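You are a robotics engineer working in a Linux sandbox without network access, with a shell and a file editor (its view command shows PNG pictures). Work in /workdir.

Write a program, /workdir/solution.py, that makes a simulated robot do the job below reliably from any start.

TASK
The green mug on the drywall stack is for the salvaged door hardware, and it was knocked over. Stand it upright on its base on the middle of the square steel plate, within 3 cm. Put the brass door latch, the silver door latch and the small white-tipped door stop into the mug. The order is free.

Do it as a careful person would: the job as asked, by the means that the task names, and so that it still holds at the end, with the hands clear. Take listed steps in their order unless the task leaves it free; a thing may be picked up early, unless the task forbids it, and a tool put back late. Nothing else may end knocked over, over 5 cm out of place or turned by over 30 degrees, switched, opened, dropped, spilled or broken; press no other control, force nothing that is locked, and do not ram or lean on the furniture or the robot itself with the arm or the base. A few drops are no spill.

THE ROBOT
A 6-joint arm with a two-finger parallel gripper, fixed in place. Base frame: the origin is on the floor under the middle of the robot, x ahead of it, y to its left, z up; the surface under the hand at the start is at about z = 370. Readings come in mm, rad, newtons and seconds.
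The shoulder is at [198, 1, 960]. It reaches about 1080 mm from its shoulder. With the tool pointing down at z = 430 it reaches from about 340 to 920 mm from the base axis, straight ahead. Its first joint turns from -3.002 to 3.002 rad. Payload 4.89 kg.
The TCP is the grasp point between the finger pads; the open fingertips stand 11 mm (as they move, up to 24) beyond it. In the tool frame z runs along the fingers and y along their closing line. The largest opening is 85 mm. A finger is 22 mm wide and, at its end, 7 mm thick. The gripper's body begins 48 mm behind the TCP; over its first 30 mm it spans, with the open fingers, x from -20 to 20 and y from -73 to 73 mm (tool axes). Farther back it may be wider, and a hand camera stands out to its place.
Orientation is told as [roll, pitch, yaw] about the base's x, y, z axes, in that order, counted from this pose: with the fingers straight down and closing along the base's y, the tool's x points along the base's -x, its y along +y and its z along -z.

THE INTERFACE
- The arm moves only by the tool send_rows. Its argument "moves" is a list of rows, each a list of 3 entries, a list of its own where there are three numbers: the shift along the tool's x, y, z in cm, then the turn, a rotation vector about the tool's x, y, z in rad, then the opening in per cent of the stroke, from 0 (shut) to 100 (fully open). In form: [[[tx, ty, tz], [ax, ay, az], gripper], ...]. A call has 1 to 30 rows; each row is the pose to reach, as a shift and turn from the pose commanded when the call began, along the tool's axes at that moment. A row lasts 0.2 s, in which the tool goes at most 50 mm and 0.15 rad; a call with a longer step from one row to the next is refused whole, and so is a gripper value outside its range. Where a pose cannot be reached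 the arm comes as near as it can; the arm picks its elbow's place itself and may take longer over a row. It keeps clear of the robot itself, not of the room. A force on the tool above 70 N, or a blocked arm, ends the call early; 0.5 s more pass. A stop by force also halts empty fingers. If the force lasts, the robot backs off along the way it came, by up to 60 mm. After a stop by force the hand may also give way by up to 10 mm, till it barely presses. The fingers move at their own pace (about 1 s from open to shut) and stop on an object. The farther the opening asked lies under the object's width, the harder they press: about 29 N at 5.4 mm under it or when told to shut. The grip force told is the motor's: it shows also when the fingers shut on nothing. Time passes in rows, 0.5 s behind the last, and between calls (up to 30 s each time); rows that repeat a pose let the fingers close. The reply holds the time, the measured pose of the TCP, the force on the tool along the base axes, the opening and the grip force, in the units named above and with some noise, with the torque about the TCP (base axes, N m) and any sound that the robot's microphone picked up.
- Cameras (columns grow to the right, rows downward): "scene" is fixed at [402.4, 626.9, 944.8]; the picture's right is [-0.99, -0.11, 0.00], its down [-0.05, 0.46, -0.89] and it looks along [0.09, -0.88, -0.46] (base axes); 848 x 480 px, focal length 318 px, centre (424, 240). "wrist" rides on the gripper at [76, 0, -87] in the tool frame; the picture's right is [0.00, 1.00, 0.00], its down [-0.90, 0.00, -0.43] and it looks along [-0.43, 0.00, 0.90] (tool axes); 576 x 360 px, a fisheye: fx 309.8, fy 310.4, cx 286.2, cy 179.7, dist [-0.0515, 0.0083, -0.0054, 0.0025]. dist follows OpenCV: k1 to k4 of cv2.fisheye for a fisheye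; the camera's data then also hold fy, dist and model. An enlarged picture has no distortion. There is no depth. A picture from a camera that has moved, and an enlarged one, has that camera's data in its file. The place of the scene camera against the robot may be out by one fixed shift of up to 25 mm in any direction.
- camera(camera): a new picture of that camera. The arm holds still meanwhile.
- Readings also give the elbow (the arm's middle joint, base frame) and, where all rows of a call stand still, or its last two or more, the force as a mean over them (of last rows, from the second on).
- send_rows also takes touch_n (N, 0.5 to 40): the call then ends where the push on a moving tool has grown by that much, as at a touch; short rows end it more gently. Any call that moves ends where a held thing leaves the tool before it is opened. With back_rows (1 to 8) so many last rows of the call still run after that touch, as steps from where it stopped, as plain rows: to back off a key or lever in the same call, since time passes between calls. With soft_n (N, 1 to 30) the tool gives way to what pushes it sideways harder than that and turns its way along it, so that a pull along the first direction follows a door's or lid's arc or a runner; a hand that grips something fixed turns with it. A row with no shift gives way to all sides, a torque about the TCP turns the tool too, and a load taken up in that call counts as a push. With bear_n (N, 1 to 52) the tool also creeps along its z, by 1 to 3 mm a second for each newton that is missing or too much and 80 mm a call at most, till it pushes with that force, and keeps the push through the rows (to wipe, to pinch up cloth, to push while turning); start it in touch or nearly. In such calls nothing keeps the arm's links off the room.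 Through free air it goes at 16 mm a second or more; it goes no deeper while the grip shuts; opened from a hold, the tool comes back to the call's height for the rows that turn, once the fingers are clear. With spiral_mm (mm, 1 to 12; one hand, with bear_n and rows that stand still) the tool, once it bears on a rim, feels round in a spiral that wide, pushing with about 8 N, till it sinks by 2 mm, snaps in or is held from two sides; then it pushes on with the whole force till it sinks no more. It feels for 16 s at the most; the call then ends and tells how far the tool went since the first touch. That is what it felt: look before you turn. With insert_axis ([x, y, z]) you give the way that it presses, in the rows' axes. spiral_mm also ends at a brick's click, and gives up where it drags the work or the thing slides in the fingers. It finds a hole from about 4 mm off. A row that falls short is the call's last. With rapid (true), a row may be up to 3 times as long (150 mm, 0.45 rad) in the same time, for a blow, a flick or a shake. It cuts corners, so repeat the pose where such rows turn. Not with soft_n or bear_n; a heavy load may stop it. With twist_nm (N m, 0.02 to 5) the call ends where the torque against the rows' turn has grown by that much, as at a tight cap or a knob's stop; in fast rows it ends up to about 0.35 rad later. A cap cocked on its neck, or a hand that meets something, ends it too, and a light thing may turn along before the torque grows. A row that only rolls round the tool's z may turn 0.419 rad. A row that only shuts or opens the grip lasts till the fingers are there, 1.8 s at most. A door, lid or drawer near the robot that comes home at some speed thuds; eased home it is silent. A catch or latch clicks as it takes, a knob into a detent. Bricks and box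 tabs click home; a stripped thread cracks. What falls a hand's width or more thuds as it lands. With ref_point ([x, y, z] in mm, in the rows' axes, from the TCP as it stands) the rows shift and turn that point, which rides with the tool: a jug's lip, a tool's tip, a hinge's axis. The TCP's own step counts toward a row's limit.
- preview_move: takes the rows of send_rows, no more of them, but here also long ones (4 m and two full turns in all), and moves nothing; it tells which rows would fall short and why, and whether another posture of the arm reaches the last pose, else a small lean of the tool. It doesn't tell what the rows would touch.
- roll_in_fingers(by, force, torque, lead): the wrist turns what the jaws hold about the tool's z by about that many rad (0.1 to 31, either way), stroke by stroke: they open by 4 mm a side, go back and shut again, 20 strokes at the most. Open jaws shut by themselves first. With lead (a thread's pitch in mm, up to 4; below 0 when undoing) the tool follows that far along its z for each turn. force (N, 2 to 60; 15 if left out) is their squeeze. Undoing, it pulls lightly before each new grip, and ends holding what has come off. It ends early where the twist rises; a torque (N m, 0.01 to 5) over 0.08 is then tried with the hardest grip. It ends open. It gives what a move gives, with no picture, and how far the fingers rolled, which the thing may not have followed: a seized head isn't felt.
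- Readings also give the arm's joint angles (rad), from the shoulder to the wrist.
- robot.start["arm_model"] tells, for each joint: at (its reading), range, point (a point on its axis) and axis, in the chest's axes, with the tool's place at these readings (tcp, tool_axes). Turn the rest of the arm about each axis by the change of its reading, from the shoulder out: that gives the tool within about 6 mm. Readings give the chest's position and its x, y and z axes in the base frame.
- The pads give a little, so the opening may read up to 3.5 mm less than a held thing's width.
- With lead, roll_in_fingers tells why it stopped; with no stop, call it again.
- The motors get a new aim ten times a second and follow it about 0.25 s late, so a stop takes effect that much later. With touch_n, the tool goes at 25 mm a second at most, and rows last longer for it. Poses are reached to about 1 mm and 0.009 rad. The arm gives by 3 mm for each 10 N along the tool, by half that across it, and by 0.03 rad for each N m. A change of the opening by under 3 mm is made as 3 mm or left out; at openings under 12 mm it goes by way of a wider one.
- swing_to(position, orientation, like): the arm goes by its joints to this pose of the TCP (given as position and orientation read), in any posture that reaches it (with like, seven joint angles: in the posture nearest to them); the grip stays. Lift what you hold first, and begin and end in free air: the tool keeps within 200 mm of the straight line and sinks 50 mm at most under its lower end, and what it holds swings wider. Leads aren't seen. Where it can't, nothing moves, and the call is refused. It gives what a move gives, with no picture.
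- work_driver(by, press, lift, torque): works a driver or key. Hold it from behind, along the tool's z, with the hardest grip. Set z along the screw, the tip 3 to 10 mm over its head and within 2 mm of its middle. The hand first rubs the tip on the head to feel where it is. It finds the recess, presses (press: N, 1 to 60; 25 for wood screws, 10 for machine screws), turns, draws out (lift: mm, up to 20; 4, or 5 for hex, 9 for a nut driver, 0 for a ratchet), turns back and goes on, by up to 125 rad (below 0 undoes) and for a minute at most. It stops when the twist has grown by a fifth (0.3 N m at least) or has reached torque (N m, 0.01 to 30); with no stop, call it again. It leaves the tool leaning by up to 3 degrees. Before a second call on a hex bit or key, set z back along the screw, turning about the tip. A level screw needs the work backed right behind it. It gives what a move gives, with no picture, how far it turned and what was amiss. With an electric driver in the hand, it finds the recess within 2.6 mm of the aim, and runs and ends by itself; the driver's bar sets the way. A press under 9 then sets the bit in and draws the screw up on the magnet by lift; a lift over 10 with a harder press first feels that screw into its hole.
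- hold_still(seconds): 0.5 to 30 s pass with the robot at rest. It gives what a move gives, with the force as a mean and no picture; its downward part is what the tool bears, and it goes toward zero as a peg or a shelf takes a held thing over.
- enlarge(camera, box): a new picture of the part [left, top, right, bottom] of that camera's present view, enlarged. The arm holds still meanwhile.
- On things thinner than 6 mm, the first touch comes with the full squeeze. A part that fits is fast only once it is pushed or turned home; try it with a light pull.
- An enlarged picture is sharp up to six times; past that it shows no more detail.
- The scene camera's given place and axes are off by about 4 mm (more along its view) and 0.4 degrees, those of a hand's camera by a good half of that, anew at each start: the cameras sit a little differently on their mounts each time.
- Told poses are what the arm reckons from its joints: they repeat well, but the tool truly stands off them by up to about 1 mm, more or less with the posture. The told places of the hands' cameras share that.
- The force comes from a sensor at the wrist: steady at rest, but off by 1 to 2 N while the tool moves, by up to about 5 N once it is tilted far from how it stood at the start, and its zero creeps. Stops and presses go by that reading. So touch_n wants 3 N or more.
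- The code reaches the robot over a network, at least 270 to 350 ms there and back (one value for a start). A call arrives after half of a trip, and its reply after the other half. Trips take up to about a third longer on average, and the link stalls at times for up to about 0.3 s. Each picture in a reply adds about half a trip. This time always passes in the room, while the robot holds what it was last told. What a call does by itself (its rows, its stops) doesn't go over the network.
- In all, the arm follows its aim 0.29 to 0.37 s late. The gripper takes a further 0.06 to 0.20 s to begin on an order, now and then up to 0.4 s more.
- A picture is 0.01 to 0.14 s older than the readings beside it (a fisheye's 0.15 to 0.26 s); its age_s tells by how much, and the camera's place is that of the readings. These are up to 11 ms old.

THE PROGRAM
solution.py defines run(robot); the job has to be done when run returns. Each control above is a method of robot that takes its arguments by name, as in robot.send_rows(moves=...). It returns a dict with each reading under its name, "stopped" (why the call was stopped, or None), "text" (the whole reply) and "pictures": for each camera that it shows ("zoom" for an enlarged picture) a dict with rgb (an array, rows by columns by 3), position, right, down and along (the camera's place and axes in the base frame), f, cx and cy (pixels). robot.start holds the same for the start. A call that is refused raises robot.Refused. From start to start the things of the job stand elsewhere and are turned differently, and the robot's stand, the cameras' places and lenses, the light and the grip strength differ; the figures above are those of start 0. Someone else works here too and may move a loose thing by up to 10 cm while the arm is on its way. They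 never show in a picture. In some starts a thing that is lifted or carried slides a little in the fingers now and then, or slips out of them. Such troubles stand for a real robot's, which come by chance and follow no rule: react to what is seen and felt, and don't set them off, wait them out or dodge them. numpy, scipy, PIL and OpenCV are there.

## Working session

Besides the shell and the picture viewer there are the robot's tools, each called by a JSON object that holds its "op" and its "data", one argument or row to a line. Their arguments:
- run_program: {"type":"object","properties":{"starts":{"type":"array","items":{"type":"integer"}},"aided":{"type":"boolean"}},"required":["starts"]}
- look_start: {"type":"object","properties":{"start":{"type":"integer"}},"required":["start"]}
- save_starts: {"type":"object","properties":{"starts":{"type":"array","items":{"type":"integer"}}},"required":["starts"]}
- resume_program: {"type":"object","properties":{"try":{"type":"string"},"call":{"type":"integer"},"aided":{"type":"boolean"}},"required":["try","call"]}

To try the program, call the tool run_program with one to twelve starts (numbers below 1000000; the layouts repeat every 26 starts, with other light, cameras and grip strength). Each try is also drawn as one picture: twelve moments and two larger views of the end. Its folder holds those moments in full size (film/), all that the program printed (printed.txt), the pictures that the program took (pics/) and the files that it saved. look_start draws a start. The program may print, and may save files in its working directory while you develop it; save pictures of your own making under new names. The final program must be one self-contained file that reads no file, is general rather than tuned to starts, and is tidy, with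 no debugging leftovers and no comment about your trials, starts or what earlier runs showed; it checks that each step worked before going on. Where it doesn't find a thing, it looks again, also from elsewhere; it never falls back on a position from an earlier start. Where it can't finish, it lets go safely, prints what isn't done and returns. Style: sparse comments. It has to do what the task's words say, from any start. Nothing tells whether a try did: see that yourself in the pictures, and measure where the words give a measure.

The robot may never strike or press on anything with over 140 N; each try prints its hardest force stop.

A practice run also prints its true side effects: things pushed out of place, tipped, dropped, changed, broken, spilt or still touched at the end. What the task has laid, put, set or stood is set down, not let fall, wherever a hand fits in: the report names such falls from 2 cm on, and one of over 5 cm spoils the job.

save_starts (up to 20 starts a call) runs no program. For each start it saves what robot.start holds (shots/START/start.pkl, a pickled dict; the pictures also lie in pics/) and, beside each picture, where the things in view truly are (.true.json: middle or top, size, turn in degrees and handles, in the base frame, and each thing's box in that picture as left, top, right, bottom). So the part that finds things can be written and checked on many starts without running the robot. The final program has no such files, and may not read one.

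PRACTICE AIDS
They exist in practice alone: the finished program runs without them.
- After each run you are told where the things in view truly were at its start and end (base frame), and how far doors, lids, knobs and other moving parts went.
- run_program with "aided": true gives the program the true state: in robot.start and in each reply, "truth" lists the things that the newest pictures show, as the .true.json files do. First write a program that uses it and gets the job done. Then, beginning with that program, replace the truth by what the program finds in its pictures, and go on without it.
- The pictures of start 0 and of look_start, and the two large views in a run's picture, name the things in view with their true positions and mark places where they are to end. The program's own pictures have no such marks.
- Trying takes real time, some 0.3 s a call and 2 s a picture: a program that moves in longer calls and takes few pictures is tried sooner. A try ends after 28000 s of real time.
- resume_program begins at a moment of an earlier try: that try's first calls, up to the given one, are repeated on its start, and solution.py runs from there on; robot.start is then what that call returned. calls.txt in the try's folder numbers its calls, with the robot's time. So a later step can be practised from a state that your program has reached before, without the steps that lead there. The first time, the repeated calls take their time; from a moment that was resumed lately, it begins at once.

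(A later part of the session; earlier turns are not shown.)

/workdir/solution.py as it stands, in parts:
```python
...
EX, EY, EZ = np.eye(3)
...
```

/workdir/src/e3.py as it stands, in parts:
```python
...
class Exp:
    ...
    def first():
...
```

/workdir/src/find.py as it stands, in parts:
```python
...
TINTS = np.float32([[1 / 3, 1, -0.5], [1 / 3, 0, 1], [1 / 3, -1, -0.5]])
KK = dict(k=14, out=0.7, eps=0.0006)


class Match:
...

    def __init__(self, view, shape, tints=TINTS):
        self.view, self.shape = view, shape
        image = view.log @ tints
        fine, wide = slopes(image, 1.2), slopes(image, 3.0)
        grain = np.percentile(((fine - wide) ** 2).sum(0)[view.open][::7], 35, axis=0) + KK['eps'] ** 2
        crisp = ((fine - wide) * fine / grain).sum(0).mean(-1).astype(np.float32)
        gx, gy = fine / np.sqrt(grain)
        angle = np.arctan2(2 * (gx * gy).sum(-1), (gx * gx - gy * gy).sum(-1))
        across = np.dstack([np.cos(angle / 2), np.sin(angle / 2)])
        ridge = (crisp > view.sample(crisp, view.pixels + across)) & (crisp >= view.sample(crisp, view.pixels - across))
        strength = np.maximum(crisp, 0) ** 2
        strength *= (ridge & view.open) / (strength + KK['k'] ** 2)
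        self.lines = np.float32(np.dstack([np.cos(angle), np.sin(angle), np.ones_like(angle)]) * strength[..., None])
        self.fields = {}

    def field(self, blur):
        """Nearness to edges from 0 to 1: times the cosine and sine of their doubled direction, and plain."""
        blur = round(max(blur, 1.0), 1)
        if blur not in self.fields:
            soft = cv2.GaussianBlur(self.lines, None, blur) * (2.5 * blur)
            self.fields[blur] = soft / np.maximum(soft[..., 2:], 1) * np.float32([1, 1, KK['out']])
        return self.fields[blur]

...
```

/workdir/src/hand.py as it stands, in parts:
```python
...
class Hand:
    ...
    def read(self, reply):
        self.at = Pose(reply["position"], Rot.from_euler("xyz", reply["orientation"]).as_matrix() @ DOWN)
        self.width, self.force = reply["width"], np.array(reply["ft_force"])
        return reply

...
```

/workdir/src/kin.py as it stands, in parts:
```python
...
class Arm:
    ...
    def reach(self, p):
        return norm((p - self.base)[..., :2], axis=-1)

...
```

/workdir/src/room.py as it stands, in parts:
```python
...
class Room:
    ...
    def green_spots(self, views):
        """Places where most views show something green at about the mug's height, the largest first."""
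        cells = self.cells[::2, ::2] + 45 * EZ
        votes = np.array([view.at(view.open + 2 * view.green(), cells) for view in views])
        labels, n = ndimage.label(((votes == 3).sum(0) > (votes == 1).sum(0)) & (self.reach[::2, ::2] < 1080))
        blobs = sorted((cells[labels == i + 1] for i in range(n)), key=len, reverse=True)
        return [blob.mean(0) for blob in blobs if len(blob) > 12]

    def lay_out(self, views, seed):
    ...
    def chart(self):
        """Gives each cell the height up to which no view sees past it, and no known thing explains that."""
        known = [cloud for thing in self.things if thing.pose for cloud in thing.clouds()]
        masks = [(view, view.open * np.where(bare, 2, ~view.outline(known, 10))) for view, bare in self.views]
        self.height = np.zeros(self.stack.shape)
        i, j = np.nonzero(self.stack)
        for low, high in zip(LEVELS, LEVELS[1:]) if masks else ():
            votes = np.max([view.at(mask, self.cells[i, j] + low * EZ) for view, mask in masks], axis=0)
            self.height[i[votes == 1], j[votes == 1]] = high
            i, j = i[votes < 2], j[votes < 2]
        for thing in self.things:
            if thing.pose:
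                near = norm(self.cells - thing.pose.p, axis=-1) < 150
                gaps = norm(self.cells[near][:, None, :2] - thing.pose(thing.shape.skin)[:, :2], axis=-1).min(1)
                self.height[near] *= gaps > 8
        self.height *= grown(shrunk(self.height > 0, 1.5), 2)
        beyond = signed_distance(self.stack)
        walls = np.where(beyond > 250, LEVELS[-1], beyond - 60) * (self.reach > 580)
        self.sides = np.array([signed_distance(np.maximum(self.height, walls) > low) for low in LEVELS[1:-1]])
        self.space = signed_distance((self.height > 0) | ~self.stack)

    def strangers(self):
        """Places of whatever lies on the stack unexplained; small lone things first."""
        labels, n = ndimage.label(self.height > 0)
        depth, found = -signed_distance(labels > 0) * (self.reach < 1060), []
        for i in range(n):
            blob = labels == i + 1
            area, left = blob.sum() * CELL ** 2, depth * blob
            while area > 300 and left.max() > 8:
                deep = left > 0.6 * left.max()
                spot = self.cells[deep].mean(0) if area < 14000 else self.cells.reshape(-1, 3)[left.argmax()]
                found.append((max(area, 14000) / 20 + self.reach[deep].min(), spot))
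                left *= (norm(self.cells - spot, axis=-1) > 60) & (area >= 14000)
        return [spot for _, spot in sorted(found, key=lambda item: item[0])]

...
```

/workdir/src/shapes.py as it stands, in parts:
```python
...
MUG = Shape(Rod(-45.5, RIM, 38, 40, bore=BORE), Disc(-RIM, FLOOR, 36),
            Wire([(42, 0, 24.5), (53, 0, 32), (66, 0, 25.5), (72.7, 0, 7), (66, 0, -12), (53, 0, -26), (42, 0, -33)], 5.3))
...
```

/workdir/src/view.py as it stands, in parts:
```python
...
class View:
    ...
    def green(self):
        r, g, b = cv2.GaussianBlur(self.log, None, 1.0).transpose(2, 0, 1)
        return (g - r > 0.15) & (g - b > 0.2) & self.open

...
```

View /workdir/pics/g.jpg

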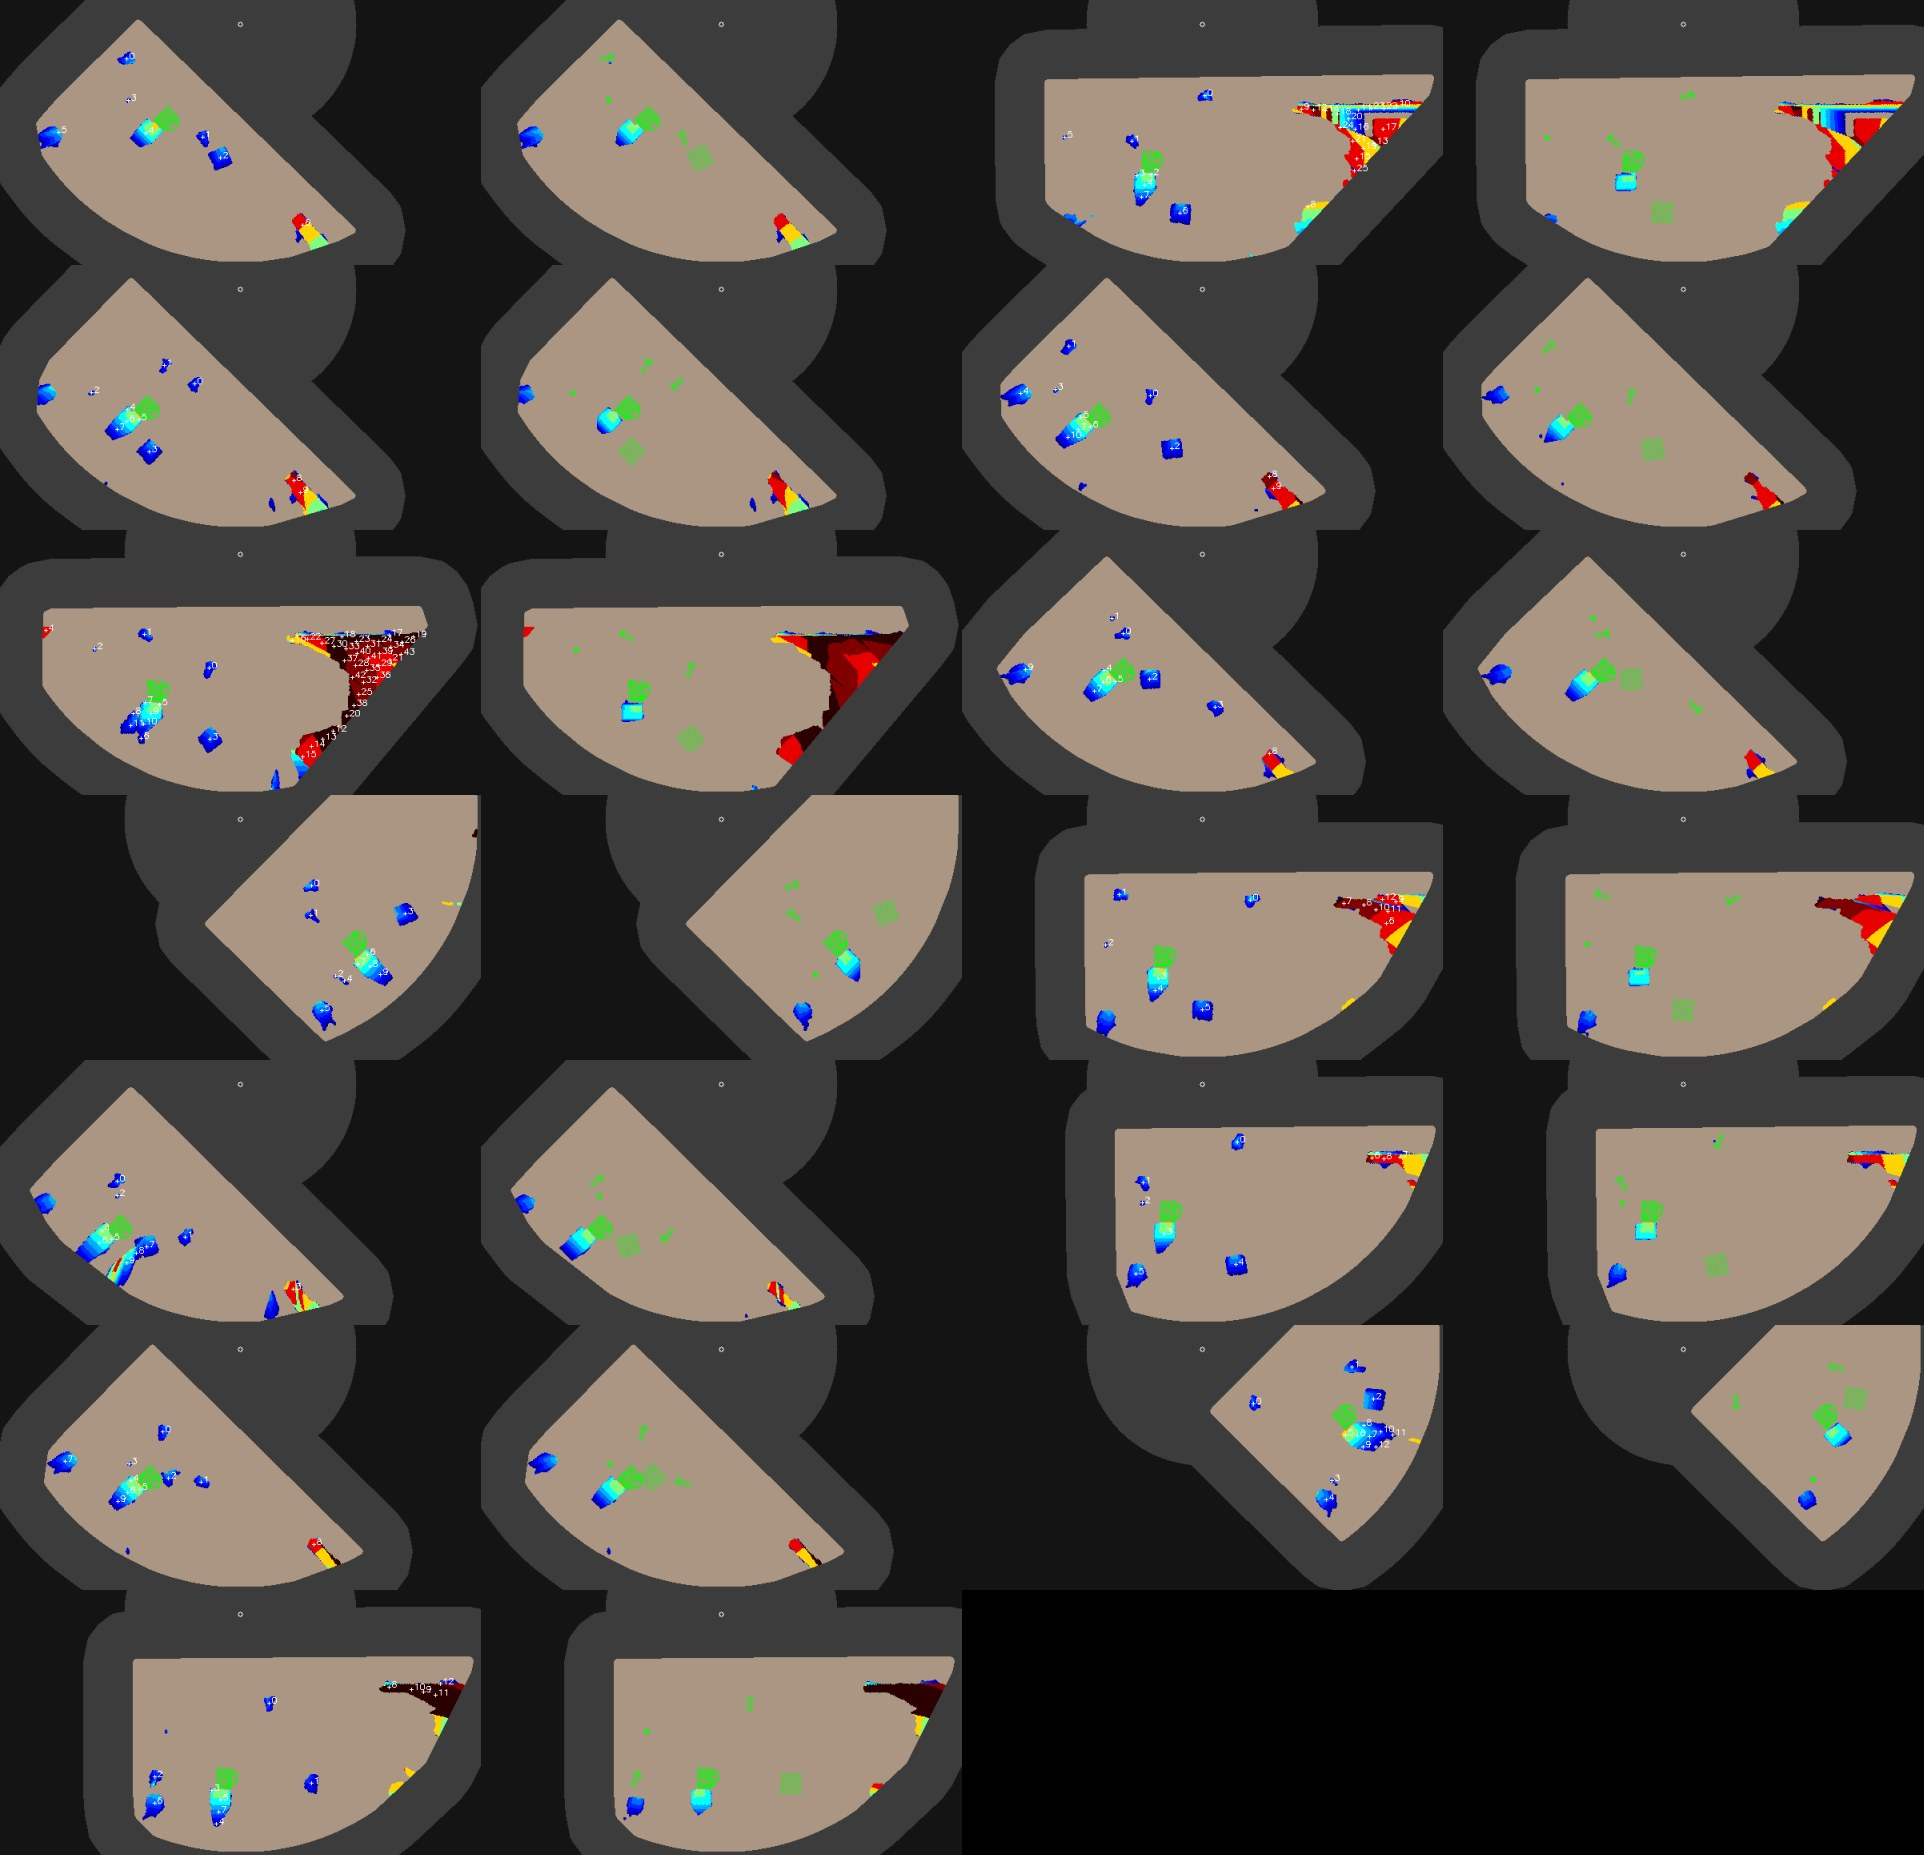

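View /workdir/pics/h.jpg

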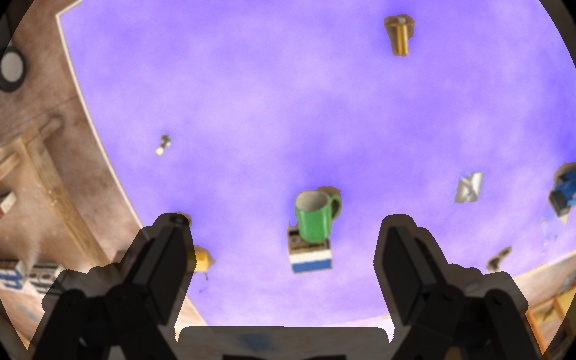

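```bash
cd /workdir && python - <<'E'
import re
s=open('src/room.py').read()
s=s.replace('''        """Places where most views show something green at about the mug's height, the largest first."""
        cells = self.cells[::2, ::2] + 45 * EZ
        votes = np.array([view.at(view.open + 2 * view.green(), cells) for view in views])
        labels, n = ndimage.label(((votes == 3).sum(0) > (votes == 1).sum(0)) & (self.reach[::2, ::2] < 1080))
        blobs = sorted((cells[labels == i + 1] for i in range(n)), key=len, reverse=True)
        return [blob.mean(0) for blob in blobs if len(blob) > 12]
''','''        """Places where the views agree on something green at about the mug's height, the surest first."""
        cells = self.cells[::2, ::2] + 45 * EZ
        votes = np.array([view.at(view.open + 2 * view.green(), cells) for view in views])
        lead = ((votes == 3).sum(0) - (votes == 1).sum(0)) * (self.reach[::2, ::2] < 1080)
        labels, n = ndimage.label(lead > 0)
        blobs = sorted((labels == i + 1 for i in range(n)), key=lambda blob: (-lead[blob].max(), -blob.sum()))
        return [cells[blob].mean(0) for blob in blobs if blob.sum() > 12]
''')
s=s.replace('''            while area > 300 and left.max() > 8:
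''','''            while left.max() > 7:
''')
s=s.replace('''(self.reach > 580)
''','''(self.reach > 580) * self.stack.any()
''')
open('src/room.py','w').write(s)
s=open('src/find.py').read()
s=s.replace("KK = dict(k=14, out=0.7, eps=0.0006)\n","").replace("KK['eps'] ** 2","4e-7").replace("KK['k'] ** 2","200").replace("KK['out']","0.7")
s=s.replace('''    def __init__(self, view, shape, tints=TINTS):
        self.view, self.shape = view, shape
        image = view.log @ tints
''','''    def __init__(self, view, shape):
        self.view, self.shape = view, shape
        image = view.log @ (TINTS[:, 2:] if shape is MUG else TINTS)
''')
open('src/find.py','w').write(s)
E
python t15.py 0 13
```

```text
runs/010_start52 2 [10. -3.] 7 [('e s', 2, 4), ('lat', 1, 4), ('sto', 3, 1), ('lat', 0, 7)] 1.3 0.1
runs/011_start53 2 [15. -2.] 30 [('lat', 0, 6), ('e s', 6, 4), ('lat', 1, 6), ('sto', 5, 10)] 1.2 0.3
runs/011_start54 1 [ 15. -13.] 10 [('lat', 0, 8), ('e s', 3, 5), ('lat', 1, 3), ('sto', 2, 2)] 1.1 0.1
runs/011_start55 2 [ 14. -12.] 11 [('e s', 2, 3), ('lat', 0, 2), ('sto', 3, 2), ('lat', 1, 7)] 1.1 0.1
runs/011_start56 2 [9. 8.] 45 [('e s', 3, 0), ('lat', 0, 8), ('lat', 1, 11), ('sto', 2, 6)] 1.2 0.4
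runs/011_start57 2 [12. -8.] 10 [('lat', 3, 4), ('e s', 2, 3), ('lat', 0, 9), ('sto', 1, 2)] 1.1 0.1
runs/011_start59 2 [21. 15.] 14 [('sto', 2, 7), ('lat', 1, 13), ('lat', 0, 5), ('e s', 3, 5)] 1.2 0.1
runs/011_start60 1 [12.  4.] 15 [('lat', 1, 8), ('sto', 3, 3), ('e s', 7, 2), ('lat', 0, 6)] 1.1 0.1
runs/011_start61 1 [ 20. -21.] 12 [('lat', 1, 12), ('e s', 9, 5), ('sto', 2, 5), ('lat', 0, 5)] 1.1 0.1
runs/011_start64 1 [10.  5.] 9 [('lat', 1, 8), ('sto', 2, 4), ('e s', 4, 3), ('lat', 0, 5)] 1.1 0.1
runs/011_start66 2 [  9. -13.] 10 [('lat', 1, 5), ('e s', 2, 15), ('lat', 0, 8), ('sto', 3, 4)] 1.1 0.1
runs/011_start67 2 [12.  4.] 14 [('sto', 3, 4), ('lat', 0, 11), ('e s', 2, 3), ('lat', 1, 19)] 1.2 0.1
runs/011_start68 2 [17. -1.] 15 [('e s', 2, 7), ('lat', 0, 3), ('lat', 3, 12), ('sto', 1, 2)] 1.1 0.1
```

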